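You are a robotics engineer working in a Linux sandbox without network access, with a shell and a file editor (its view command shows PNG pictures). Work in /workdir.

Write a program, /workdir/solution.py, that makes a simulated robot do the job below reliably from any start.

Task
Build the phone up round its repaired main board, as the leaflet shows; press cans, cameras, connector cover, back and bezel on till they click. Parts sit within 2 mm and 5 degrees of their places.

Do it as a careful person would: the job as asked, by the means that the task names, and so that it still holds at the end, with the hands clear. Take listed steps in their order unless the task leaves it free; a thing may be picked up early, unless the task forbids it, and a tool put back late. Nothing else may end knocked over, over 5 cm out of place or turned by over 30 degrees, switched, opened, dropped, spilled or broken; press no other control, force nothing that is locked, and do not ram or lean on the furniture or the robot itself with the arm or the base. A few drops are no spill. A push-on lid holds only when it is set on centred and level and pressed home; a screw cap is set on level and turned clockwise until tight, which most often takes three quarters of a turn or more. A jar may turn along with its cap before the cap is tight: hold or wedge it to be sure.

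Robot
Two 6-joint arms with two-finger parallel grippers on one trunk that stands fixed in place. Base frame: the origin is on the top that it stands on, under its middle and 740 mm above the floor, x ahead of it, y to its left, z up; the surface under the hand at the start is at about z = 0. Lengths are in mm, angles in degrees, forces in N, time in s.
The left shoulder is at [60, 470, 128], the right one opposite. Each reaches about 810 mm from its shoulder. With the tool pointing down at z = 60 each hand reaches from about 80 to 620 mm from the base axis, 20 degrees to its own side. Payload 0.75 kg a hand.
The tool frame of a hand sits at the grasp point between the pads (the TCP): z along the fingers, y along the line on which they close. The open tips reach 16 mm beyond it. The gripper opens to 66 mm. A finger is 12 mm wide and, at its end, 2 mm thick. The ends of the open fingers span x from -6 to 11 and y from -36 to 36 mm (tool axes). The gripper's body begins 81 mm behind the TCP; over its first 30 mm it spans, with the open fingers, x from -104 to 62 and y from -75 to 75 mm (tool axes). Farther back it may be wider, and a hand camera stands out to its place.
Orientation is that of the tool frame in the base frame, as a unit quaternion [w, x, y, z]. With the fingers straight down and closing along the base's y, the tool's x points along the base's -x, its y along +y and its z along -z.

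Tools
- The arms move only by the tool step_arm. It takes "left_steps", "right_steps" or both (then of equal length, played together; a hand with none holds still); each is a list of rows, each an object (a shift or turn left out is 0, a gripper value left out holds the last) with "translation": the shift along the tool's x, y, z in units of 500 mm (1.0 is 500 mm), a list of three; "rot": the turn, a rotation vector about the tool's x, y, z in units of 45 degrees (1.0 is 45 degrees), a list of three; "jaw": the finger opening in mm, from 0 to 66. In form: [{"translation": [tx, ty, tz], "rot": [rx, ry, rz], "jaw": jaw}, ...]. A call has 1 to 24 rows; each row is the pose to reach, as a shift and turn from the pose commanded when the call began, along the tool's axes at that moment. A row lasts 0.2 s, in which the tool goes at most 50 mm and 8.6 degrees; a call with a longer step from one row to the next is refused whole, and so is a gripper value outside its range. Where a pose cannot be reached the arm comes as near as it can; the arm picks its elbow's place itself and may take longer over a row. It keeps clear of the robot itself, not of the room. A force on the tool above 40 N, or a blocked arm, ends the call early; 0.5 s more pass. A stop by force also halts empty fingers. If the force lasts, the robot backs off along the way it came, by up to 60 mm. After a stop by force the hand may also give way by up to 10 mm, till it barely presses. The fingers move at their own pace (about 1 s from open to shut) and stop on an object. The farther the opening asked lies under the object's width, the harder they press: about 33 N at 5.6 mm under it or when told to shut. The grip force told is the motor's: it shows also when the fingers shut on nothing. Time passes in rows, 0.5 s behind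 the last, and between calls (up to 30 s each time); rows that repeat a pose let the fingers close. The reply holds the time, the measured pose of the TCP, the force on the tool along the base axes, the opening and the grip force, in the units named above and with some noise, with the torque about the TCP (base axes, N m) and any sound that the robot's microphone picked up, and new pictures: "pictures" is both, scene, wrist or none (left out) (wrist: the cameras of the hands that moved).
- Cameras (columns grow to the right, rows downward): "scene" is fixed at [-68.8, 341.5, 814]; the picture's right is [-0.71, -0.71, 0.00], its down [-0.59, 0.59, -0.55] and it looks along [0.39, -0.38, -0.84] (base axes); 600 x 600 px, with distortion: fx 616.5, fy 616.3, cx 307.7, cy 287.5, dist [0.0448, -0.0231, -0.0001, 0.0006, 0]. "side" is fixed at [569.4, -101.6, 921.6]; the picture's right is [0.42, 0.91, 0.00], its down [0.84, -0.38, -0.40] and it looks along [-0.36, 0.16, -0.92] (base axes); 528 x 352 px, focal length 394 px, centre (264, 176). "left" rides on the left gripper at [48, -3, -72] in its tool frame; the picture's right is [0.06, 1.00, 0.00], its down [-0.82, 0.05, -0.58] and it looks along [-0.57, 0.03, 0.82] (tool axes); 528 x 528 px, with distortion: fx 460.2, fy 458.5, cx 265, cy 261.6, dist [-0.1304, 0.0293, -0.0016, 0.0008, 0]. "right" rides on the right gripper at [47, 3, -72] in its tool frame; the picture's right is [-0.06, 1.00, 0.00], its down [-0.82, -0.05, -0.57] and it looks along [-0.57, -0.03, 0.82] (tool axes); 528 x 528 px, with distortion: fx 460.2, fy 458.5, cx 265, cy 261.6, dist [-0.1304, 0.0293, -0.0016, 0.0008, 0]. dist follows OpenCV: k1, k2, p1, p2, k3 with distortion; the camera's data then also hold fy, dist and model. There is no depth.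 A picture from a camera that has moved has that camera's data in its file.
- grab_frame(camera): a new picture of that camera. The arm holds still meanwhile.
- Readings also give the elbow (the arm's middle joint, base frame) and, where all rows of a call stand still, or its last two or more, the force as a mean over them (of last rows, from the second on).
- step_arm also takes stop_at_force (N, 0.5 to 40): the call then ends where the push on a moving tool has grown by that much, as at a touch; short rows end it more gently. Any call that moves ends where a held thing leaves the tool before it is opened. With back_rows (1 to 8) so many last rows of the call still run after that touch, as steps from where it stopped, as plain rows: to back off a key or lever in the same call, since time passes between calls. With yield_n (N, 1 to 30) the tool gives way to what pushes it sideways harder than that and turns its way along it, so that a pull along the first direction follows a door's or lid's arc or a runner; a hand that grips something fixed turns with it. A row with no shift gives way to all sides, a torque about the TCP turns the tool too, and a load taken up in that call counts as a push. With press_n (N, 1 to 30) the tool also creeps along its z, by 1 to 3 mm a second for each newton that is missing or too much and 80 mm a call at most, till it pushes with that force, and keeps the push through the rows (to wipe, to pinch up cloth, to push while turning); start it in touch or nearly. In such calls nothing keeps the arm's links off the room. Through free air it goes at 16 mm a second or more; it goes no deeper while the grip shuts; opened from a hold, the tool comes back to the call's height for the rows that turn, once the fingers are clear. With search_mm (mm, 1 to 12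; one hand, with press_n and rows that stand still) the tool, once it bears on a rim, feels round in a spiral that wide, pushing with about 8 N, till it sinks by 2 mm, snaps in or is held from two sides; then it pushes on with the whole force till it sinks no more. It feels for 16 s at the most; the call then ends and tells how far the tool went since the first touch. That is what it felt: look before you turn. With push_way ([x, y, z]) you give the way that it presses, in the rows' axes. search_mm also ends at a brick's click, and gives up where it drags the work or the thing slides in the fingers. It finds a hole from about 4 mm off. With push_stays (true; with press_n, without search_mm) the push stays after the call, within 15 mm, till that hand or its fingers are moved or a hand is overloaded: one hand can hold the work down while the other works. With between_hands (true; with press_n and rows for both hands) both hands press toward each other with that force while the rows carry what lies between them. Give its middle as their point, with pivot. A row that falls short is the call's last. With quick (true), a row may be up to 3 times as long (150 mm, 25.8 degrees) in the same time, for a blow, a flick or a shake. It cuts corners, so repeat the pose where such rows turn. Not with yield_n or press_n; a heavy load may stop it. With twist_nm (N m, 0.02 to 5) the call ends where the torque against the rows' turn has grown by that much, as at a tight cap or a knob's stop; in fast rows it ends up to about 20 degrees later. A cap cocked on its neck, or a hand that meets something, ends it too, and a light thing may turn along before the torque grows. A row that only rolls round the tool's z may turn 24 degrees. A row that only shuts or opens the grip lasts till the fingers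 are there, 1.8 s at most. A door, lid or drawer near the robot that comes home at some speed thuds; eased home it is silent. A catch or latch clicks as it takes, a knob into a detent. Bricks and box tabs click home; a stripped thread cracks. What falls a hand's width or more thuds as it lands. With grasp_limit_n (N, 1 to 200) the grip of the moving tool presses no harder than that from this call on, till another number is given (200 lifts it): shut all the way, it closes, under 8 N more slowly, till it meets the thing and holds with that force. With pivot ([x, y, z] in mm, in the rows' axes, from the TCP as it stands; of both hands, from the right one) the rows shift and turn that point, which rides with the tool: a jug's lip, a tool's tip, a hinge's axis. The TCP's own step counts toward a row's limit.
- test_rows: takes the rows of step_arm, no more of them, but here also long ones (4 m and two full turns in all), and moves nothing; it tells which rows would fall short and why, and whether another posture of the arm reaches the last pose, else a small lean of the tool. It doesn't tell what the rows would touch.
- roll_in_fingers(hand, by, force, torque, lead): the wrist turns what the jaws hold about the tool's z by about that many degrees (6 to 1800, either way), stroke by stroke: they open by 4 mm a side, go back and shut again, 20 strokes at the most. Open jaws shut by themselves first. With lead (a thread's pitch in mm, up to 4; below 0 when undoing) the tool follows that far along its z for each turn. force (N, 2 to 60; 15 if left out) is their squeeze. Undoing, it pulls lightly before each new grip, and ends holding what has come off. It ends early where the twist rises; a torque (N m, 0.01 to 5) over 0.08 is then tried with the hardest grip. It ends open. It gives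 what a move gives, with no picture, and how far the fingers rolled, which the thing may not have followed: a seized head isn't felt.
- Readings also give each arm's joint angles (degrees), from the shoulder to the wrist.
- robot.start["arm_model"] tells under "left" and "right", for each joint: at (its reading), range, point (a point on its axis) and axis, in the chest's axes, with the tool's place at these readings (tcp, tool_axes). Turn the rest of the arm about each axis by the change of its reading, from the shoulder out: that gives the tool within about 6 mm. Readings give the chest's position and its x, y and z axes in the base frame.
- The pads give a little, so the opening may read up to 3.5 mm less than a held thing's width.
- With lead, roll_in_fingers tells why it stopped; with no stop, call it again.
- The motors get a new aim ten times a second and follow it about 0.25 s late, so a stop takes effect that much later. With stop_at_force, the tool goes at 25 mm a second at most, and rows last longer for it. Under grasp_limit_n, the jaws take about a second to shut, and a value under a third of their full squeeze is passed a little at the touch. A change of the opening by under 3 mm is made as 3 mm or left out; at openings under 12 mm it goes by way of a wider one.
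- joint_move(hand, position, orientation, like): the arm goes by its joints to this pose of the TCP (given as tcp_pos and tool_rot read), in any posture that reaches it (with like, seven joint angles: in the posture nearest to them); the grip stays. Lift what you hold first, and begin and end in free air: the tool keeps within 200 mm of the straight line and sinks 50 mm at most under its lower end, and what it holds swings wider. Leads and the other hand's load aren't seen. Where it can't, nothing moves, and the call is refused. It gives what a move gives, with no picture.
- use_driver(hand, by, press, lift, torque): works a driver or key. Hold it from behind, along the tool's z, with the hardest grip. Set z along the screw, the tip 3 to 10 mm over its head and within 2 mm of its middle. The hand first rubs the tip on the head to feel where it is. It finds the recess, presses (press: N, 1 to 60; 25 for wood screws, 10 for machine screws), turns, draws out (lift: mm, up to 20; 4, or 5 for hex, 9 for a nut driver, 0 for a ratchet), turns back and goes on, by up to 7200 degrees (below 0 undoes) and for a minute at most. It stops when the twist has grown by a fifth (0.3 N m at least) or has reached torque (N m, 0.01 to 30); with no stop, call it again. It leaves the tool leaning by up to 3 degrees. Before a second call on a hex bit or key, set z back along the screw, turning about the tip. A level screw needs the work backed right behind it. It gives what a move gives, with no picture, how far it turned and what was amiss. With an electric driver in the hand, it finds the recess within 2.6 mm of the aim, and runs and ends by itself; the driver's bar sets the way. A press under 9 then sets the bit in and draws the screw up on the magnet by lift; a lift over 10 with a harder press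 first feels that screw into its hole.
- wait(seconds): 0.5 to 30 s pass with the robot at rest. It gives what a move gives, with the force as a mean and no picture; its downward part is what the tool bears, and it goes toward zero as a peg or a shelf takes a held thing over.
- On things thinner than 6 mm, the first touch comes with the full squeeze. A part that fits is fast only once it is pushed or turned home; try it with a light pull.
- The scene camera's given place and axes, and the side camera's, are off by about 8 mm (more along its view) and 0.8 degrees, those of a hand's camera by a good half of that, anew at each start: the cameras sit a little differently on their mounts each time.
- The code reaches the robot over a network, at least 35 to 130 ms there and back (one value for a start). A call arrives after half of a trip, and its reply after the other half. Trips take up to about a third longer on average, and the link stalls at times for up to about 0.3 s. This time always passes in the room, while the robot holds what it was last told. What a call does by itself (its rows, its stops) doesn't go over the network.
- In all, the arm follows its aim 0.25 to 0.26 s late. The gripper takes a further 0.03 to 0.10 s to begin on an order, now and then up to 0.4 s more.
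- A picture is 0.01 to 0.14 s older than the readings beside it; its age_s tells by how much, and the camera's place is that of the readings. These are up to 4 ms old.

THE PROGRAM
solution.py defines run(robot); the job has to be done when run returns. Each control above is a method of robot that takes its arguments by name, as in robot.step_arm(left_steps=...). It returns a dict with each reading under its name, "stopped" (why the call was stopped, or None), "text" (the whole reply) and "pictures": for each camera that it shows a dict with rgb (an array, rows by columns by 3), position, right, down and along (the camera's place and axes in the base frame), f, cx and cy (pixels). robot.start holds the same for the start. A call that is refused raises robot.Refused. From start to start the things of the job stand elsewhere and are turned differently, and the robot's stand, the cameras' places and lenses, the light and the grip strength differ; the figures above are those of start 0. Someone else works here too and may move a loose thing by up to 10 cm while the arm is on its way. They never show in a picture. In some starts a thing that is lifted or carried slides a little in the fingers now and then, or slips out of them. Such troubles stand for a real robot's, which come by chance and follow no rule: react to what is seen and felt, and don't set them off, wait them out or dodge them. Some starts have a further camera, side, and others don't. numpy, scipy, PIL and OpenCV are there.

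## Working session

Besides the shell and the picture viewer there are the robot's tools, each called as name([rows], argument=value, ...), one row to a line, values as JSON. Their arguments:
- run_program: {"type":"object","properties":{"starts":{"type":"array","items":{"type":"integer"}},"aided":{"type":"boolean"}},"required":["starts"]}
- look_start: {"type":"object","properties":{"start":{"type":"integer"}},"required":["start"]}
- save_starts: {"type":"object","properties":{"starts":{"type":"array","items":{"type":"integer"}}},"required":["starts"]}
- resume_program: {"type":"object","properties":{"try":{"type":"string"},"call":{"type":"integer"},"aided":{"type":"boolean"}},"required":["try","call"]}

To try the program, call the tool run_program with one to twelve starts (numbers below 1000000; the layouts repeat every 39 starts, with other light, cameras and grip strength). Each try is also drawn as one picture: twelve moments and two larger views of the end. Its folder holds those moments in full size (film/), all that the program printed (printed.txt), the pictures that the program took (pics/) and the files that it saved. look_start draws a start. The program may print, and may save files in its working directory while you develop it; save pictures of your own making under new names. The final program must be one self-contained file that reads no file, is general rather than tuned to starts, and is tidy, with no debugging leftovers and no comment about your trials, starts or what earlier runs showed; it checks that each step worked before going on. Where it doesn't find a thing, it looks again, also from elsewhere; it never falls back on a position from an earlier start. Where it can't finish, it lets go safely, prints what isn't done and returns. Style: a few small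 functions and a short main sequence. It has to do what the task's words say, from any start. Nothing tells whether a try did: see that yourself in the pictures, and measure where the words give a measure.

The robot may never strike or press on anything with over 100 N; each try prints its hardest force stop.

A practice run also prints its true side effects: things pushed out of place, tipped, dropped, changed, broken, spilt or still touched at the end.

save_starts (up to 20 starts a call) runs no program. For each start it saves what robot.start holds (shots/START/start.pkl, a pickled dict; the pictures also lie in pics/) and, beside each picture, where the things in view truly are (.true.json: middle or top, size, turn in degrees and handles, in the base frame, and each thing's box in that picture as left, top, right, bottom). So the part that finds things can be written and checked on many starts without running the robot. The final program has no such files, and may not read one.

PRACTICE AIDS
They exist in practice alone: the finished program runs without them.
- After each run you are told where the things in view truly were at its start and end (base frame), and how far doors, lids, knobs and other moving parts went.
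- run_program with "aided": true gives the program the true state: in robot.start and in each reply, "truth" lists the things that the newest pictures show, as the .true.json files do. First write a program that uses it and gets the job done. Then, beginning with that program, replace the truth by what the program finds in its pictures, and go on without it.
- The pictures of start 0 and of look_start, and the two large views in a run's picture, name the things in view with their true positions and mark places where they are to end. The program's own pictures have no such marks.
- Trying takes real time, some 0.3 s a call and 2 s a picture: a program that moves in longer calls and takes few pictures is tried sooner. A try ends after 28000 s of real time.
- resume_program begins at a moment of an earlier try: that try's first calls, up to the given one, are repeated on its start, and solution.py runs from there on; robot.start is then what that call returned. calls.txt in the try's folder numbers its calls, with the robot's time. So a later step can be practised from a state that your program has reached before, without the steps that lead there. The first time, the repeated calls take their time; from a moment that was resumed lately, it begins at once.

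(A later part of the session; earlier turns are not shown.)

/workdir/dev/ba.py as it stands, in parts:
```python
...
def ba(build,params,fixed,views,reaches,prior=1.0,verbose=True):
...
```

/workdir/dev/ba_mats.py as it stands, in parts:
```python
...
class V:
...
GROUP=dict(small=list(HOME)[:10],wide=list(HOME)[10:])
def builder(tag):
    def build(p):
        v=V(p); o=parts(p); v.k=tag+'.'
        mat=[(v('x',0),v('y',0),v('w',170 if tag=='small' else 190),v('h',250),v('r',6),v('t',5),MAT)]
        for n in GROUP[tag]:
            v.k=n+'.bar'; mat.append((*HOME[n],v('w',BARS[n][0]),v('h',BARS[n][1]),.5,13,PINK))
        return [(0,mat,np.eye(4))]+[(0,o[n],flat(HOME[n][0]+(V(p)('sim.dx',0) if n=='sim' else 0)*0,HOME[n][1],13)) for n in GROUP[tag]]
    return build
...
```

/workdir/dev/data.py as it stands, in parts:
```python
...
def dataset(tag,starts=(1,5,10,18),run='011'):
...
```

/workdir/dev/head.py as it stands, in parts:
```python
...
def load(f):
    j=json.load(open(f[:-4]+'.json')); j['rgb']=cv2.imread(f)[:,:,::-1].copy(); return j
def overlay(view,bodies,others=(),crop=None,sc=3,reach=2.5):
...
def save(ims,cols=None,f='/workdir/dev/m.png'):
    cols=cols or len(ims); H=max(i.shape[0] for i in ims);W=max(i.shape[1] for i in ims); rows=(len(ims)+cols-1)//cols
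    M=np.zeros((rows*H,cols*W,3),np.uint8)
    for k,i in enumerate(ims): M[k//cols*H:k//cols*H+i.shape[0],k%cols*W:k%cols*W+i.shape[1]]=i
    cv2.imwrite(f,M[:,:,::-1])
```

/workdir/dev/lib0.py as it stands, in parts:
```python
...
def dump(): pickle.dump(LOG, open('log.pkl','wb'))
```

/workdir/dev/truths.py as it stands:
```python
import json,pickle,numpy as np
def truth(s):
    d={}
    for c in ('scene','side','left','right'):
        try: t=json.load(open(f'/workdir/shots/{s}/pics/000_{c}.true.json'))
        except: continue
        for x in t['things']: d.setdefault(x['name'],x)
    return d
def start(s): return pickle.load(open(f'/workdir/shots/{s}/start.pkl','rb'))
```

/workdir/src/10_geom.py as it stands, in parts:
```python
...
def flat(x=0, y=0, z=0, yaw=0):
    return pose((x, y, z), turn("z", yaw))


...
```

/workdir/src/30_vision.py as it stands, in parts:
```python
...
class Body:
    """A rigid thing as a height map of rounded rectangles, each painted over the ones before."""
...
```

```bash
cd /workdir; cat dev/head.py dev/kin.py dev/lib0.py dev/data.py dev/ba.py
```

```text
import cv2, json, pickle, glob, time, sys
import numpy as np
from numpy.linalg import inv, norm
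from scipy.spatial.transform import Rotation
np.set_printoptions(precision=2,suppress=True,linewidth=200)
TABLE=(90,115,95); EDGE_NOISE=1.5
exec(open('/workdir/src/10_geom.py').read()); exec(open('/workdir/src/30_vision.py').read())
def load(f):
    j=json.load(open(f[:-4]+'.json')); j['rgb']=cv2.imread(f)[:,:,::-1].copy(); return j
def overlay(view,bodies,others=(),crop=None,sc=3,reach=2.5):
    P,n,c,_=view.edges(bodies,others); uv=view.pixels(P); d,w=view.offsets(uv,n,c,reach)
    im=cv2.resize(view.raw if hasattr(view,'raw') else view.rgb,None,fx=sc,fy=sc,interpolation=cv2.INTER_CUBIC); im=np.clip(255*(im.clip(0)/255.)**0.65,0,255).astype(np.uint8)
    for p,dd,ww in zip(uv,d,w):
        q=tuple(np.round((p+.5)*sc-.5).astype(int)); col=(0,255,0) if ww>.2 and abs(dd)<.6 else (255,255,0) if ww>.2 and abs(dd)<1.2 else (255,0,0)
        cv2.rectangle(im,q,(q[0]+(sc>2),q[1]+(sc>2)),col,-1)
    im=im[::-1,::-1]
    if crop: im=im[crop[1]*sc:crop[3]*sc,crop[0]*sc:crop[2]*sc]
    return im
def save(ims,cols=None,f='/workdir/dev/m.png'):
    cols=cols or len(ims); H=max(i.shape[0] for i in ims);W=max(i.shape[1] for i in ims); rows=(len(ims)+cols-1)//cols
    M=np.zeros((rows*H,cols*W,3),np.uint8)
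    for k,i in enumerate(ims): M[k//cols*H:k//cols*H+i.shape[0],k%cols*W:k%cols*W+i.shape[1]]=i
    cv2.imwrite(f,M[:,:,::-1])
SIGN = {'left': -1, 'right': 1}
UPPER, FORE, HAND, CRANK = 305.9, 300., 199.8, 11.3
FLANGE = np.array([[0, 0, 1.], [0, 1, 0], [-1, 0, 0]])
def shoulder(side): return np.array([60., -470.*SIGN[side], 128.])
def fk(side, q):
    s = SIGN[side]
    A = rz(s*q[0]); B = A @ ry(q[1]+q[2]-90)
    w = shoulder(side) + A @ ry(q[1]+CRANK-90)[:, 0]*UPPER + B[:, 0]*FORE
    R = B @ rx(s*q[3]) @ ry(q[4]) @ rx(s*q[5]) @ FLANGE
    return w + R[:, 2]*HAND, R
def ik(side, p, R):
    s = SIGN[side]
    w = np.array(p) - R[:, 2]*HAND - shoulder(side); d = np.linalg.norm(w)
    if d > UPPER+FORE: return None
    head = np.degrees(np.arctan2(w[1], w[0]))
    bend = np.degrees(np.arccos((d*d-UPPER**2-FORE**2)/(2*UPPER*FORE)))
    up = np.degrees(np.arcsin(w[2]/d) + np.arccos((UPPER**2+d*d-FORE**2)/(2*UPPER*d)))
    q1, q2 = 90-CRANK-up, bend+CRANK
    a, b, c = Rot.from_matrix((rz(head) @ ry(q1+q2-90)).T @ R @ FLANGE.T).as_euler('XYX', degrees=True)
    return np.array([s*head, q1, q2, s*a, b, s*c])
def reach_ok(side,p,R):
    q=ik(side,p,R)
    return q is not None and q[1]<69 and 20<q[2]<170 and q[4]<124 and abs(q[5])<172
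import numpy as np, cv2, pickle, time
from scipy.spatial.transform import Rotation as Rot
DOWN = np.diag([-1., 1., -1.])
def rz(a): return Rot.from_euler('z', a, degrees=True).as_matrix()
def ry(a): return Rot.from_euler('y', a, degrees=True).as_matrix()
def rx(a): return Rot.from_euler('x', a, degrees=True).as_matrix()
def qmat(q): return Rot.from_quat([q[1], q[2], q[3], q[0]]).as_matrix()
LOG=[]
class Arm:
    def __init__(s, robot, side):
        s.robot, s.side = robot, side
        s.take(robot.start); s.cp, s.cR = s.p.copy(), s.R.copy(); s.jaw = min(66.,s.opening)
    def take(s, r):
        s.r = r; s.p = np.array(r[s.side+'_tcp_pos'], float); s.R = qmat(r[s.side+'_tool_rot'])
        s.f = np.array(r[s.side+'_force'], float); s.opening = r[s.side+'_opening']; s.q = np.array(r[s.side+'_joint angles'])
    def move(s, p=None, R=None, jaw=None, step=40., turn=8., hold=0, tag='', **kw):
        p = s.cp if p is None else np.array(p, float); R = s.cR if R is None else R
        if jaw is not None: s.jaw = jaw
        while True:
            d = s.cR.T @ (p - s.cp); w = Rot.from_matrix(s.cR.T @ R).as_rotvec(degrees=True)
            n = max(1, int(np.ceil(max(np.linalg.norm(d)/step, np.linalg.norm(w)/turn)-1e-6)))
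            m = min(n, 24-hold)
            rows = [dict(translation=list(d*k/n/500), rot=list(w*k/n/45), jaw=s.jaw) for k in range(1, m+1)]
            last = m == n
            if last: rows += [rows[-1]]*hold
            k2 = dict(kw)
            if not last: k2.pop('pictures', None)
            r = s.robot.step_arm(**{s.side+'_steps': rows}, **k2)
            s.cp = s.cp + s.cR @ d*m/n; s.cR = s.cR @ Rot.from_rotvec(w*m/n, degrees=True).as_matrix()
            s.take(r); LOG.append(dict(tag=tag, side=s.side, cp=s.cp.copy(), cR=s.cR.copy(), r=r))
            if last or r['stopped']: return r
def dump(): pickle.dump(LOG, open('log.pkl','wb'))
sys.path.insert(0,'/workdir/dev')
from truths import truth
def dataset(tag,starts=(1,5,10,18),run='011'):
    for s in starts:
        L=pickle.load(open(f'/workdir/runs/{run}_start{s}/log.pkl','rb')); t=truth(s)
        for i,l in enumerate(L):
            pics=l['r'].get('pictures') or {}
            if l['tag']==tag and l['side'] in pics:
                if s==5 and l['side']=='left' and tag in('frame','jaw'): continue
                if tag=='frame': W=flat(*t['open phone frame']['centre'][:2],0,-90)
                elif tag=='wide': o=t['teal phone back']; W=flat(*o['centre'][:2],0,o['yaw'])@flat(-45,30)
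                else: o=t['repaired main board']; W=flat(*o['centre'][:2],0,o['yaw'])@flat(35,85)
                v=View(pics[l['side']]); v.key=(s,i); v.side=l['side']; v.r={k:x for k,x in l['r'].items() if k!='pictures'}; v.W=W
                if tag!='jaw': mask_dark_fingers(v)
                yield v,inv(v.given)@W
def wide_fit(v,T,bodies,z=20,spread=(7,7,5,3,3,2.5),count=4000):
    # pivot = where the camera looks
    C=inv(T); p=C[:3,3]+C[:3,2]*(z-C[2,3])/C[2,2]; Pv=pose(p)
    T2,sh,_=v.fit([(b,inv(Pv)@P) for b,P in bodies],T@Pv,spread,count=count)
    return T2@inv(Pv),sh,untwist(inv(T@Pv)@T2)
# bundle adjustment: build(params)->list of (bottom,shapes,pose4x4); views: list of (View, T model->cam)
from scipy.optimize import least_squares
def sample_info(body):
    out=[]
    for k,s in enumerate(body.shapes):
        xy,nrm=outline(*s[:5],np.clip(max(s[2:4])/40,.7,3))
        P,_=body.edges(k)
        inner,outer=body.at(xy-.2*nrm),body.at(xy+.2*nrm)
        high=np.maximum(body.tops[inner],body.tops[outer]); low=np.minimum(body.tops[inner],body.tops[outer]).clip(body.bottom)
        own=(inner==k+1)&(outer<=k); step=own&(high-low>.3)
        hi=np.where(body.tops[inner]>=body.tops[outer],inner,outer); lo=np.where(body.tops[inner]>=body.tops[outer],outer,inner)
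        core=np.maximum(np.array(s[2:4])/2-s[4],1e-6); uv=((xy-s[:2]-s[4]*nrm)/core).clip(-1,1)
        for m,z in ((own,hi),(step,lo)): out.append(np.c_[np.full(m.sum(),k),uv[m],nrm[m],z[m]])
    return np.vstack(out)
def points_of(info,bottom,shapes,T):
    S=np.array([s[:6] for s in shapes],float); k=info[:,0].astype(int); s=S[k]
    xy=s[:,:2]+info[:,1:3]*(s[:,2:4]/2-s[:,4:5])+s[:,4:5]*info[:,3:5]
    return carry(T,np.c_[xy,np.r_[bottom,S[:,5]][info[:,5].astype(int)]])
def ba(build,params,fixed,views,reaches,prior=1.0,verbose=True):
    p0=dict(params); names=[n for n in params if n not in fixed]
    for it,(reach,free) in enumerate(reaches):
        spec=build(params); bodies=[Body(b,s) for b,s,T in spec]; infos=[sample_info(b) for b in bodies]
        obs=[]
        for v,T in views:
            P,n,c,idx=v.edges([(b,T@s[2]) for b,s in zip(bodies,spec)]); uv=v.pixels(P); d,w=v.offsets(uv,n,c,reach); m=w>0.1
            obs.append((idx[m],uv[m]+d[m,None]*n[m],n[m],w[m],len(m)))
        nm=names if free else []
        def pts(x):
            pp=dict(params); pp.update(zip(nm,x)); return np.vstack([points_of(i,*s) for i,s in zip(infos,build(pp))])
        def rv(k,P,t):
            (v,T),(idx,m,n,w,_)=views[k],obs[k]
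            return ((v.pixels(carry(T@twist(t),P[idx]))-m)*n).sum(1)
        x=np.array([params[n] for n in nm],float); tw=np.zeros((len(views),6)); W=np.concatenate([o[3] for o in obs]); ends=np.cumsum([0]+[len(o[0]) for o in obs])
        for g in range(4):
            P=pts(x); r=np.concatenate([rv(k,P,tw[k]) for k in range(len(views))]); Jm=np.zeros((len(r),len(x)+tw.size),np.float32)
            for j in range(len(x)):
                x2=x.copy(); x2[j]+=.01; P2=pts(x2); Jm[:,j]=(np.concatenate([rv(k,P2,tw[k]) for k in range(len(views))])-r)/.01
            for k in range(len(views)):
                for j in range(6):
                    t=tw[k].copy(); t[j]+=.01; Jm[ends[k]:ends[k+1],len(x)+6*k+j]=(rv(k,P,t)-r[ends[k]:ends[k+1]])/.01
            w=W/(1+(r/(reach/4))**2)
            H=(Jm.T@(Jm*w[:,None].astype(np.float32))).astype(float); b=Jm.T@(w*r)
            H[np.diag_indices(len(H))]+=np.r_[np.full(len(x),prior),np.full(tw.size,.01)]; b[:len(x)]+=prior*(x-[p0[n] for n in nm])
            dx=-np.linalg.solve(H,b); x+=dx[:len(x)]; tw+=dx[len(x):].reshape(-1,6)
        params.update(zip(nm,x))
        for k in range(len(views)): views[k][1]=views[k][1]@twist(tw[k])
        if verbose: print(it,'med',np.median(abs(r)).round(3),'inl',[round((abs(r[ends[k]:ends[k+1]])<.8).sum()/max(1,obs[k][4]),2).item() for k in range(len(views))])
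    sd=np.sqrt(np.diag(inv(H)))[:len(x)]
    print(', '.join(f'{n}={params[n]:.2f}'+('?' if s>.15 else '') for n,s in zip(nm,sd)))
    return params
def mask_dark_fingers(v):
    # crude: fingers at full opening
    for poly in ([(0,0),(35,0),(113,320),(107,368),(0,320)],[(527,0),(470,0),(394,310),(402,354),(527,305)]):
        cv2.fillPoly(v.clear,[527-np.array(poly)],0)
```

```bash
cd /workdir; cat dev/ba_frame.py; cat dev/ba_mats.py; cat dev/e4.py
```

```text
exec(open('dev/head.py').read()); exec(open('dev/ba.py').read())
from types import SimpleNamespace as NS
STEEL,BLUE,TEAL,FLOOR,RIB,SHINY,BLACK=(140,140,142),(45,60,175),(40,80,88),(92,96,100),(42,41,40),(185,183,178),(22,22,22)
def build(p):
    p=NS(**p)
    jig=[(0,0,p.pw,p.ph,p.pr,p.pz,STEEL)]+[(u*p.sx,v*p.sy,p.sd,p.sd,p.sd/2,p.sz,SHINY) for u in (-1,1) for v in (-1,1)]
    jig+=[(0,0,p.dw,p.dh,0,22,BLACK)]
    jig+=[(u*p.bx,y,p.bw,p.bh,.8,p.bz,BLUE) for u in (-1,1) for y in (p.by1,p.by2)]+[(0,v*p.ey,p.ew,p.eh,.8,p.ez,BLUE) for v in (-1,1)]
    fr=[(0,0,p.W,p.H,p.R,p.Z,TEAL),(0,0,p.lw,p.lh,p.lr,p.lz,TEAL),(0,0,p.iw,p.ih,p.ir,p.fz,FLOOR),
        *[(u*p.tx,p.ty,p.tw,p.th,0,p.tz,RIB) for u in (-1,1)],
        (0,p.r1y,p.iw,p.r1h,0,p.r1z,RIB),(0,p.r2y,p.iw,p.r2h,0,p.r2z,RIB),(0,p.r3y,p.iw,p.r3h,0,p.r3z,RIB),(0,p.r4y,p.iw,p.r4h,0,p.r4z,RIB),
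        *[(u*p.r5x,(p.r2y+p.r3y)/2,p.r5w,p.r2y-p.r3y,0,p.r5z,RIB) for u in (-1,1)],
        (p.r6x,p.r6y,p.r6w,p.r6h,0,p.r6z,RIB),(p.mx,p.my,p.mo,p.mo,p.mo/2,p.mz,RIB),(p.mx,p.my,p.mi,p.mi,p.mi/2,p.fz,FLOOR),(p.cx,p.cy,p.cw,p.ch,0,p.cz,SHINY)]
    return [(0,jig,np.eye(4)),(p.B,fr,np.eye(4))]
P=dict(pw=112,ph=194,pr=8,pz=8,sx=46.3,sy=86.6,sd=8,sz=9.5,dw=50,dh=130,bx=35.3,by1=59.5,by2=-13,bw=6.5,bh=12,bz=28,ey=78.5,ew=35,eh=8,ez=28,
 W=64,H=148,R=6,Z=32,B=22,lw=60.6,lh=144.6,lr=4.3,lz=30.5,iw=58,ih=142,ir=3,fz=24.5,tx=17.5,ty=65.5,tw=20.5,th=8,tz=27,r1y=60.3,r1h=1.2,r1z=27,r2y=20.5,r2h=1.2,r2z=29,r3y=-33.6,r3h=1.2,r3z=29,r4y=-50,r4h=1.2,r4z=27,
 r5x=28.1,r5w=1.2,r5z=29,r6x=-4.7,r6y=-61,r6w=1.2,r6h=19,r6z=27,mx=-16.3,my=-41.8,mo=13.4,mi=11,mz=27,cx=16.8,cy=-42,cw=22.5,ch=15,cz=28.5)
if __name__=='__main__':
    Ts=pickle.load(open('dev/Ts.pkl','rb')); views=[]
    for k,T in Ts.items():
        T=T.copy(); T[:3,3]=(T[:3,3]-[0,0,32])*1.087+[0,0,32]
        v=View(load(f'runs/007_start1/pics/{k}_right.png')); mask_dark_fingers(v); views.append([v,inv(T)])
    P=ba(build,P,('W','H','Z'),views,[(6,0),(5,1),(4,1),(3,1),(2.5,1),(2,1),(2,1)])
    pickle.dump((P,[(k,T) for k,(v,T) in zip(Ts,views)]),open('dev/frame.pkl','wb'))
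    B=[Body(b,s) for b,s,T in build(P)]
    save([overlay(v,[(b,T) for b in B],sc=2,crop=c) for (v,T),c in zip([views[i] for i in (2,3,4,5)],[(110,20,500,450),(70,80,500,510),(40,150,470,528),(30,130,460,528)])],2)
exec(open('dev/head.py').read()); exec(open('dev/ba.py').read()); exec(open('dev/data.py').read())
MAT,PINK,NAVY,TIN,DARK,GOLD,GREEN,RED,ORANGE,GREY,WHITE,CYAN,TEAL,LENS,SHINY=(200,195,180),(185,112,122),(35,58,90),(140,140,135),(42,42,42),(190,140,40),(45,95,58),(200,45,50),(205,125,40),(100,100,98),(232,230,222),(50,138,143),(40,80,88),(30,35,65),(185,183,178)
class V:
    def __init__(s,p): s.p=p; s.k=''
    def __call__(s,name,val): return s.p.setdefault(s.k+name,val)
def parts(p):
    v=V(p); o={}
    def box(n,x,y,w,h,r,t,c,fx=False,fr=True):
        return (x if fx else v(n+'x',x),y if fx else v(n+'y',y),v(n+'w',w),v(n+'h',h),r if fr else v(n+'r',r),t if not isinstance(t,tuple) else v(*t),c)
    def disc(n,x,y,d,t,c,fx=True):
        d=v(n+'d',d); return (x if fx else v(n+'x',x),y if fx else v(n+'y',y),d,d,d/2,t if not isinstance(t,tuple) else v(*t),c)
    def ring(n,x,y,w,h,t,c,w2,h2,t2,c2):
        a=box(n,x,y,w,h,0,(n+'z',t),c); return [a,(a[0],a[1],v(n+'w2',w2),v(n+'h2',h2),0,t2,c2)]
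    v.k='board.'; t=v('t',1.1)
    L=ring('L',-19.2,9.2,14.4,14.4,2.4,SHINY,12.8,12.8,t,NAVY); S=ring('S',-19.2,-8,12.4,12.4,2.4,SHINY,10.8,10.8,t,NAVY)
    o['board']=[box('',0,0,57,38,2,t,NAVY,1,0),*L,box('Lp',*L[0][:2],6,2.4,0,t+.1,GOLD,1),*S,box('Sp',*S[0][:2],5,2.4,0,t+.1,GOLD,1),
      *ring('A',1,5,18,20,2.3,SHINY,16,18,v('Az2',2.0),DARK),*ring('B',20,-4,10,12,2.3,SHINY,8,10,v('Bz2',2.0),DARK),*ring('C',1,-13.5,18,5,2.3,GOLD,16,3,v('Cz2',2.),DARK),box('J',21,13.5,7,11,.5,('Jz',5),(80,80,82))]
    v.k='ear.'; o['ear']=[box('',0,0,13,7,.3,('t',3.5),SHINY,1),box('a',0,0,9.5,3.5,0,v('t',0)+.1,DARK,1)]
    v.k='motor.'; o['motor']=[disc('',0,0,10,('t',3.5),(150,148,145)),disc('a',0,0,7,v('t',0)+.1,RED)]
    v.k='spk.'; o['spk']=[box('',0,0,22,19,2.5,('t',4.6),DARK,1,0),box('a',0,0,15,11,0,('az',4.9),(120,118,108),1),box('b',0,0,11,7,0,v('az',0)+.05,(75,77,78),1)]
    v.k='chg.'; o['chg']=[box('',0,0,32,19,2,('t',1.1),GREEN,1,0),box('a',-10.5,-5.3,9,7.5,1,('az',4),(165,165,160)),box('b',7,4.8,11,3.3,0,('bz',2),DARK)]
    v.k='Lcan.'; o['Lcan']=[box('',0,0,20,22,0,('t',2),TIN,1)]+[disc('a',a*v('px',5.3),b*v('py',6.2),1.3,v('t',0),DARK) for a in(-1,1) for b in(-1,1)]
    v.k='Scan.'; o['Scan']=[box('',0,0,12,14,0,('t',2),TIN,1),disc('a',0,0,1.3,v('t',0),DARK)]
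    v.k='cover.'; o['cover']=[box('',0,0,20,7,0,('t',2),ORANGE,1)]
    v.k='Lcam.'; o['Lcam']=[box('',0,0,12,12,0,('t',3.6),DARK,1),box('a',0,0,11,11,0,('az',4),TIN,1),disc('b',0,0,9,('bz',4.8),DARK)]
    v.k='Scam.'; o['Scam']=[box('',0,0,10,10,0,('t',3),DARK,1),box('a',0,0,9,9,0,('az',3.4),GOLD,1),disc('b',0,0,7.5,('bz',4.2),DARK)]
    v.k='back.'; t=v('t',1.1); R=box('R',-19,42,19,35,0,('Rz',2),CYAN)
    o['back']=[box('',0,0,60,144,4,t,CYAN,1,0),disc('a',-19,50.3,9,t,DARK,0),disc('b',-19,33.3,7,t,DARK,0)]
    v.k='bat.'; o['bat']=[box('',0,0,54,52,1.5,('t',4),WHITE,1),box('a',0,22,54,8,0,v('t',0),(210,165,30))]
    v.k='coil.'; t=v('t',.8); o['coil']=[box('',0,0,54,52,1,t,DARK,1),disc('a',0,0,44,('az',1),ORANGE),disc('b',0,0,20,('bz',.9),DARK)]
    v.k='sim.'; o['sim']=[box('',-1,0,23,13,2,('t',2),(120,120,112)),box('a',-1,0,12,9,0,v('t',0)+.1,WHITE),box('b',-1.6,0,7,6,0,v('t',0)+.1,GOLD),box('c',11.5,0,2,15,0,('cz',3),(50,95,105))]
    v.k='bez.'; o['bez']=[box('',0,0,17,33,2.5,('t',1.6),(32,32,32),1,0)]
    for n,y,d in (('a',8.5,12.5),('b',-8.5,10)): A=disc(n,0,y,d,('az',2.1),TIN,0); o['bez']+=[A,disc(n+'2',*A[:2],d-2.4,('a2z',2.1),LENS)]
    return o
HOME=dict(board=(-35,-85),ear=(48,35),motor=(45,-85),spk=(-40,90),chg=(30,90),Lcan=(-45,-20),Scan=(0,-20),cover=(48,-20),Lcam=(-45,35),Scam=(0,35),back=(45,-30),bat=(-50,-80),coil=(-50,0),sim=(-62,85),bez=(10,90))
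BARS=dict(board=(40,18),ear=(7.5,14),motor=(16,6),spk=(28,10),chg=(38,10),Lcan=(27,12),Scan=(19,8),cover=(9,14),Lcam=(18,7),Scam=(16,6),back=(30,100),bat=(30,30),coil=(30,30),sim=(14,21),bez=(9,39))
GROUP=dict(small=list(HOME)[:10],wide=list(HOME)[10:])
def builder(tag):
    def build(p):
        v=V(p); o=parts(p); v.k=tag+'.'
        mat=[(v('x',0),v('y',0),v('w',170 if tag=='small' else 190),v('h',250),v('r',6),v('t',5),MAT)]
        for n in GROUP[tag]:
            v.k=n+'.bar'; mat.append((*HOME[n],v('w',BARS[n][0]),v('h',BARS[n][1]),.5,13,PINK))
        return [(0,mat,np.eye(4))]+[(0,o[n],flat(HOME[n][0]+(V(p)('sim.dx',0) if n=='sim' else 0)*0,HOME[n][1],13)) for n in GROUP[tag]]
    return build
if __name__=='__main__':
  res={}
  for tag in ('small','wide'):
    P={}; build=builder(tag); B=[(Body(b,s),T) for b,s,T in build(P)]; views=[]
    for v,T in dataset(tag):
        T2,sh,m=wide_fit(v,T,B,13)
        if sh>.42: views.append([v,T2])
    print(len(views))
    fixed=[n for n in P if n.split('.')[0] not in GROUP[tag]+[tag]]
    P=ba(build,P,fixed,views,[(5,1),(4,1),(3,1),(2.5,1),(2,1),(2,1)],verbose=False)
    res[tag]=(P,{v.key:T for v,T in views})
  pickle.dump(res,open('dev/mats.pkl','wb'))
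def run(robot):
    L, R = Arm(robot,'left'), Arm(robot,'right')
    T={t['name']:t for t in robot.start['truth']}
    rng=np.random.default_rng(int(abs(robot.start['left_tcp_pos'][0])*10))
    def look(arm,pt,yaw,pitch,roll,dist,tag,jaw=66):
        Rt=rz(yaw)@ry(pitch)@rx(roll)@DOWN
        al=Rt@np.array([-0.57,0,0.82]); up=Rt@np.array([0.82,0,0.57])
        p=np.array(pt)-(al+0.05*up)*dist-Rt@np.array([48,0,-72])
        if not reach_ok(arm.side,p,Rt) or (p+16*Rt[:,2])[2]<52 or p[0]>410: return False
        w=Rot.from_matrix(arm.cR.T@Rt).as_rotvec()
        for f in np.linspace(0,1,8):
            if not reach_ok(arm.side,arm.cp+(p-arm.cp)*f,arm.cR@Rot.from_rotvec(w*f).as_matrix()): return False
        if abs(ik(arm.side,p,Rt)[5]-arm.q[6])>150: return False
        r=arm.move(p,Rt,pictures='wrist',hold=1,tag=tag,jaw=jaw)
        if r['stopped'] or [k for k in r if 'reach' in k]: print(r['text'])
        return True
    def tour(arm,tag,pts,yaws):
        for pt,yaw in zip(pts,yaws):
            for k in range(40):
                if look(arm,pt+np.r_[rng.normal(0,6,2),0],yaw+rng.normal(0,8+k),rng.uniform(-25,25),rng.normal(0,3),rng.uniform(125,150),tag): break
    L.move([220,330,200],DOWN)
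    c=np.array(T['open phone frame']['centre'],float)
    R.move([280,-100,140],DOWN)
    ph=[c+[d,0,0] for d in (-45,0,45,40,-40,-45,40,0,40,-40,-40,40)]
    tour(R,'frame',ph,[0,0,0,60,90,90,90,20,-80,-90,-40,0])
    R.move([260,-200,140],DOWN)
    nm=['sim card carrier','camera bezel','teal phone back','charging coil plate','flat phone battery']
    pts=[np.array(T[n]['centre'],float) for n in nm]
    tour(R,'wide',pts+pts[::-1]+pts[:2]+[(pts[1]+pts[2])/2],[0,0,0,0,0,90,90,90,90,90,-20,-80,-40])
    R.move([220,-330,200],DOWN)
    nm=['repaired main board','repaired main board','small shield can','connector cover','small camera','small charging board','loudspeaker box','coin motor']
    pts=[np.array(T[n]['centre'],float) for n in nm]
    tour(L,'small',pts+pts[::-1]+pts[:4],[0]*8+[-90]*8+[-20,60,80,80])
    L.move([280,100,140],DOWN)
    tour(L,'frame',ph[:8],[0,0,-60,-90,-90,-10,70,90])
    for jaw in (66,50,40,30,20,12,8):
        L.move([T['small shield can']['centre'][0],T['small shield can']['centre'][1],120],DOWN,jaw=jaw,hold=3,pictures='wrist',tag='jaw')
    dump()
```

View /workdir/start0/pics/000_scene.png

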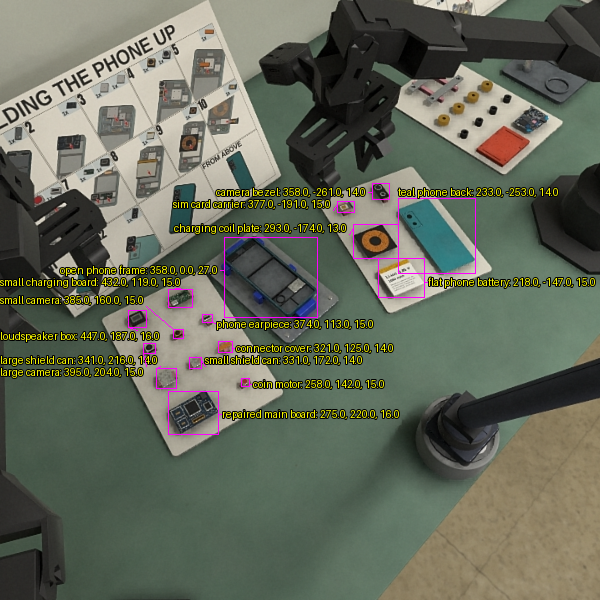

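```bash
cd /workdir; cat > dev/t.py <<'E'
exec(open('dev/ba_frame.py').read().split("if __name__")[0]); exec(open('dev/data.py').read())
d=pickle.load(open('dev/frame_poses2.pkl','rb'))
print(type(d), [type(x) for x in d] if isinstance(d,tuple) else '')
P0,poses=d
print({k:round(float(v),2) for k,v in P0.items()}); print(len(poses), list(poses)[:3])
E
python3 dev/t.py
```

```text
<class 'tuple'> [<class 'dict'>, <class 'dict'>]
{'pw': 113.44, 'ph': 198.79, 'pr': 8.31, 'pz': 7.71, 'sx': 46.74, 'sy': 87.41, 'sd': 7.28, 'sz': 9.5, 'dw': 52.1, 'dh': 129.91, 'bx': 36.79, 'by1': 63.07, 'by2': -12.14, 'bw': 7.2, 'bh': 13.67, 'bz': 24.57, 'ey': 80.41, 'ew': 36.05, 'eh': 9.38, 'ez': 26.17, 'W': 64.0, 'H': 148.0, 'R': 5.05, 'Z': 32.0, 'B': 22.01, 'lw': 60.6, 'lh': 144.6, 'lr': 4.3, 'lz': 30.5, 'iw': 58.49, 'ih': 143.6, 'ir': 3.53, 'fz': 25.04, 'tx': 18.31, 'ty': 67.31, 'tw': 22.1, 'th': 9.24, 'tz': 27.27, 'r1y': 63.16, 'r1h': 2.1, 'r1z': 26.04, 'r2y': 21.21, 'r2h': 1.42, 'r2z': 30.3, 'r3y': -34.25, 'r3h': 1.58, 'r3z': 30.05, 'r4y': -51.35, 'r4h': 1.62, 'r4z': 27.38, 'r5x': 28.76, 'r5w': 1.4, 'r5z': 30.75, 'r6x': -5.34, 'r6y': -61.79, 'r6w': 1.53, 'r6h': 20.24, 'r6z': 27.21, 'mx': -17.31, 'my': -42.76, 'mo': 14.55, 'mi': 10.63, 'mz': 26.25, 'cx': 16.59, 'cy': -42.85, 'cw': 22.98, 'ch': 15.51, 'cz': 27.57}
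67 [(1, 2), (1, 4), (1, 5)]
```

```bash
cd /workdir; cat > dev/t.py <<'E'
exec(open('dev/ba_frame.py').read().split("if __name__")[0]); exec(open('dev/data.py').read())
vs=[v for v,T in dataset('frame',starts=(1,))]
ims=[]
for v in [vs[i] for i in (0,2,3,5,8,9)]:
    im=np.clip(255*(v.rgb.clip(0)/255.)**0.6,0,255).astype(np.uint8)[::-1,::-1]; ims.append(cv2.resize(im,None,fx=1.2,fy=1.2))
save(ims,3)
E
python3 dev/t.py
```

```text
(no output)
```

View /workdir/dev/m.png

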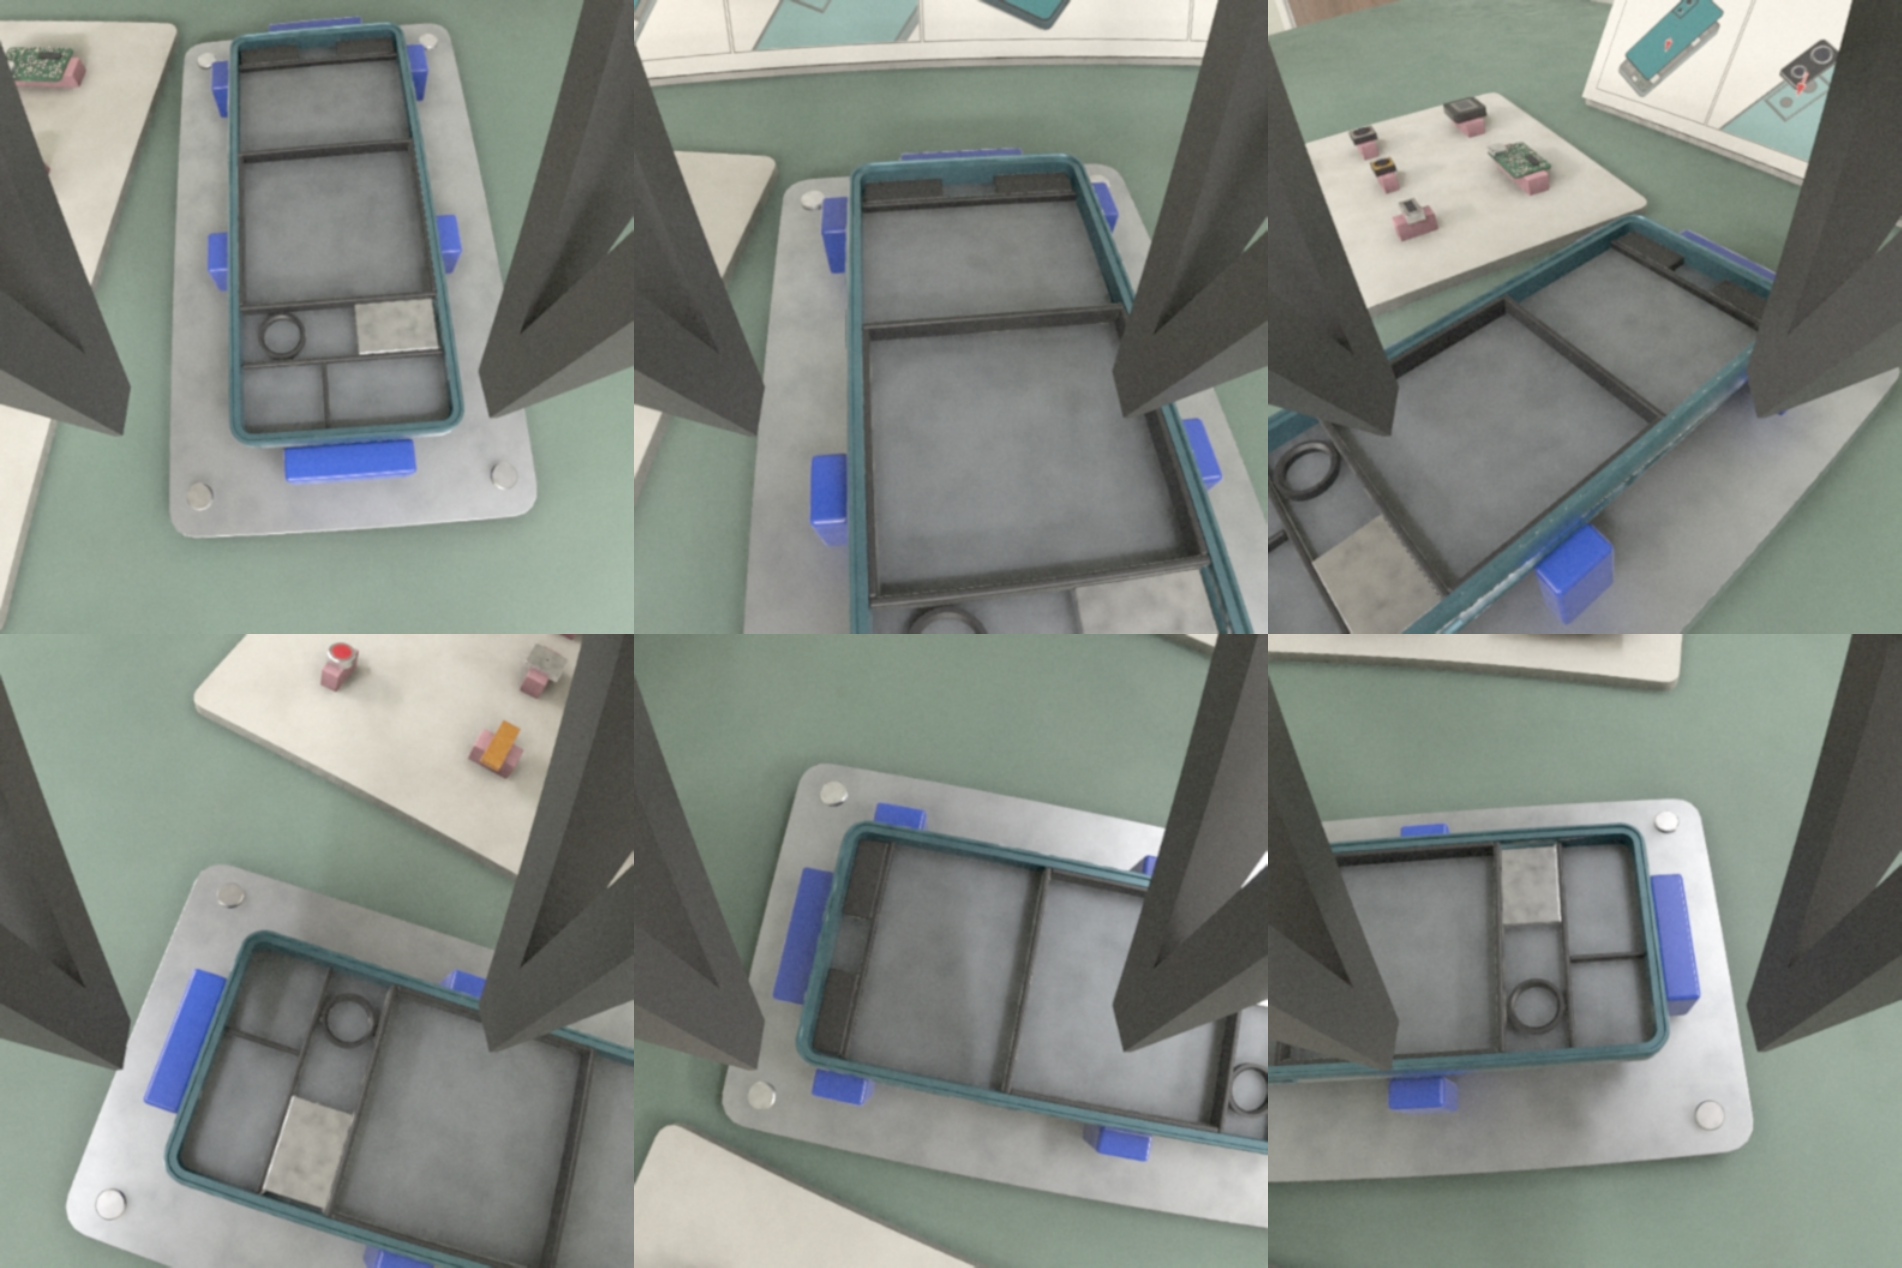

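```bash
cd /workdir; cat > dev/t.py <<'E'
exec(open('dev/ba_frame.py').read().split("if __name__")[0]); exec(open('dev/data.py').read())
P0,poses=pickle.load(open('dev/frame_poses2.pkl','rb'))
s=1/1.016
P={k:(v*s if not k.endswith('z') else 8+(v-7.71)*s) for k,v in P0.items()}
P.update(W=63.4,H=147.4,Z=32,B=22,sx=46,sy=86,pz=8,lw=61,lh=145,lz=30.4,sz=9.5,lr=4)
views=[]
for v,T in dataset('frame'):
    if v.key in poses:
        C=inv(poses[v.key]); C[:3,3]=(C[:3,3]-[0,0,7.71])*s+[0,0,8]; views.append([v,inv(C)])
P=ba(build,P,('sx','sy','pz'),views,[(3,1),(2.5,1),(2,1),(2,1),(2,1)],verbose=False)
pickle.dump((P,{v.key:T for v,T in views}),open('dev/frame_poses3.pkl','wb'))
B=[Body(b,s) for b,s,T in build(P)]
save([overlay(v,[(b,T) for b in B],sc=3,crop=c) for (v,T),c in zip([views[i] for i in (2,4)],[(150,100,450,400),(100,200,400,500)])],2)
E
time python3 dev/t.py
cat > dev/t2.py <<'E'
exec(open('dev/ba_mats.py').read().split("if __name__")[0])
res=pickle.load(open('dev/mats.pkl','rb'))
for tag in ('small','wide'):
    P,poses=res[tag]; build=builder(tag); views=[]
    dz=5-P[tag+'.t']
    print(tag,dz,P[tag+'.w'],P[tag+'.h'])
    if tag=='wide':
      for k in P:
        if k.split('.')[0] in GROUP[tag]+[tag] and (k.endswith('.t') or k.endswith('z')): P[k]+=dz
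    else: dz=0
    P[tag+'.t']=5
    for v,T in dataset(tag):
        if v.key in poses: views.append([v,poses[v.key]@flat(0,0,-dz)])
    fixed=[n for n in P if n.split('.')[0] not in GROUP[tag]+[tag]]+[tag+'.t']
    P=ba(build,P,fixed,views,[(2.5,1),(2,1),(2,1)],verbose=False)
    res[tag]=(P,{v.key:T for v,T in views})
pickle.dump(res,open('dev/mats2.pkl','wb'))
E
time python3 dev/t2.py
```

```text
pw=111.65, ph=195.70, pr=8.18, sd=7.15, sz=9.82, dw=51.23, dh=127.81?, bx=36.21, by1=62.02, by2=-12.00, bw=7.01, bh=13.43, bz=24.70, ey=79.18, ew=35.51, eh=9.15, ez=26.20, W=63.52, H=146.70?, R=5.68?, Z=31.44, B=22.78, lw=63.36, lh=146.99, lr=5.23, lz=30.94, iw=57.51, ih=141.23, ir=3.47?, fz=25.23, tx=18.00, ty=66.24?, tw=21.76, th=9.01?, tz=27.32, r1y=62.45, r1h=2.67, r1z=25.07, r2y=20.80, r2h=1.43, r2z=30.31, r3y=-33.76, r3h=1.56, r3z=30.13, r4y=-50.55, r4h=1.67, r4z=27.21, r5x=28.22, r5w=1.42, r5z=30.31, r6x=-5.25, r6y=-60.29, r6w=1.51, r6h=21.11, r6z=27.34, mx=-17.01, my=-42.12, mo=14.31, mi=10.45, mz=26.41, cx=16.31, cy=-42.23, cw=22.59, ch=15.26, cz=27.71
small 0.013984215907977493 169.86831002488145 249.79487898920522
board.t=1.69, board.Lx=-18.99, board.Ly=8.89, board.Lw=15.06, board.Lh=14.95, board.Lz=1.88, board.Lw2=13.16, board.Lh2=13.19, board.Sx=-18.97, board.Sy=-8.08, board.Sw=12.51, board.Sh=12.47, board.Sz=1.90, board.Sw2=10.67, board.Sh2=10.70, board.w=56.62, board.h=37.99, board.r=2.08, board.Lpw=6.37, board.Lph=2.19, board.Spw=5.14, board.Sph=2.18, board.Az2=2.00?, board.Ax=0.98, board.Ay=5.00, board.Aw=17.88, board.Ah=19.99, board.Az=2.09, board.Aw2=15.55, board.Ah2=17.64, board.Bz2=2.00?, board.Bx=20.00, board.By=-4.03, board.Bw=9.90, board.Bh=11.89, board.Bz=2.11, board.Bw2=7.55, board.Bh2=9.64, board.Cz2=2.00?, board.Cx=0.99, board.Cy=-13.51, board.Cw=17.83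, board.Ch=4.94, board.Cz=2.11, board.Cw2=15.57, board.Ch2=2.64, board.Jx=21.51, board.Jy=12.47, board.Jw=7.08, board.Jh=11.20, board.Jz=4.68, ear.w=12.68, ear.h=6.83, ear.t=3.82, ear.aw=9.45, ear.ah=3.52, motor.d=9.88, motor.t=3.49, motor.ad=7.09, spk.w=21.91, spk.h=18.50, spk.r=2.77, spk.t=4.71, spk.aw=15.14, spk.ah=11.20, spk.az=4.95, spk.bw=11.03, spk.bh=6.98, chg.w=32.59, chg.h=18.65, chg.r=2.25, chg.t=0.83, chg.ax=-10.97, chg.ay=-5.20, chg.aw=8.44, chg.ah=6.75, chg.az=3.54, chg.bx=7.06, chg.by=4.11, chg.bw=11.13, chg.bh=4.02, chg.bz=1.16, Lcan.w=19.91, Lcan.h=21.34, Lcan.t=2.37, Lcan.px=5.00, Lcan.py=6.00, Lcan.ad=0.93, Scan.w=11.76, Scan.h=13.28, Scan.t=2.38, Scan.ad=0.92, cover.w=19.95, cover.h=6.89, cover.t=2.20, Lcam.w=12.00?, Lcam.h=12.00?, Lcam.t=3.60?, Lcam.aw=12.58, Lcam.ah=12.69, Lcam.az=3.74, Lcam.bd=9.42, Lcam.bz=4.10, Scam.w=10.16, Scam.h=9.89, Scam.t=3.42, Scam.aw=9.03, Scam.ah=10.00, Scam.az=3.44, Scam.bd=7.48, Scam.bz=3.87, small.x=0.03, small.y=-0.08, small.w=169.86, small.h=249.78, small.r=6.43, board.barw=41.72?, board.barh=18.09, ear.barw=7.83, ear.barh=15.77, motor.barw=15.88, motor.barh=6.82, spk.barw=27.85, spk.barh=9.91, chg.barw=39.88, chg.barh=9.96, Lcan.barw=27.84, Lcan.barh=10.84, Scan.barw=19.80, Scan.barh=7.97, cover.barw=8.80, cover.barh=15.79, Lcam.barw=17.84, Lcam.barh=7.81, Scam.barw=15.80, Scam.barh=6.82
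wide 1.1727246334379458 190.0799524522365 250.12151814555625
back.t=0.57, back.Rx=-19.00?, back.Ry=42.00?, back.Rw=19.00?, back.Rh=35.00?, back.Rz=3.17?, back.w=60.38, back.h=144.55, back.r=4.96, back.ad=8.82, back.ax=-18.98, back.ay=50.33, back.bd=7.03, back.bx=-19.00, back.by=33.33, bat.w=52.74, bat.h=51.20?, bat.t=3.90, bat.ax=0.02, bat.ay=21.62, bat.aw=52.71, bat.ah=7.69, coil.t=0.51, coil.w=53.71, coil.h=51.76, coil.ad=43.57, coil.az=0.68, coil.bd=19.70, coil.bz=1.19?, sim.x=-1.00, sim.y=0.06, sim.w=23.23, sim.h=12.96, sim.t=1.27, sim.ax=-1.02, sim.ay=-0.05, sim.aw=12.44, sim.ah=8.95, sim.bx=-1.62, sim.by=0.00, sim.bw=7.94, sim.bh=6.28, sim.cx=11.28, sim.cy=0.08, sim.cw=2.42, sim.ch=14.88, sim.cz=2.03, bez.w=16.78, bez.h=32.83, bez.r=2.62, bez.t=1.99, bez.ad=12.22, bez.ax=-0.01, bez.ay=8.46, bez.az=2.25, bez.a2d=9.75, bez.a2z=2.36, bez.bd=9.02, bez.bx=-0.00, bez.by=-8.53, bez.b2d=6.55, wide.x=-0.08, wide.y=-0.06, wide.w=189.68, wide.h=249.84, wide.r=6.28, back.barw=31.05?, back.barh=100.00?, bat.barw=30.00?, bat.barh=30.00?, coil.barw=31.11, coil.barh=31.25, sim.barw=14.80, sim.barh=21.86, bez.barw=8.92, bez.barh=39.85, sim.dx=0.00?
real	0m26.626s
user	0m30.564s
sys	0m2.359s

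real	0m41.252s
user	0m46.148s
sys	0m3.242s
```

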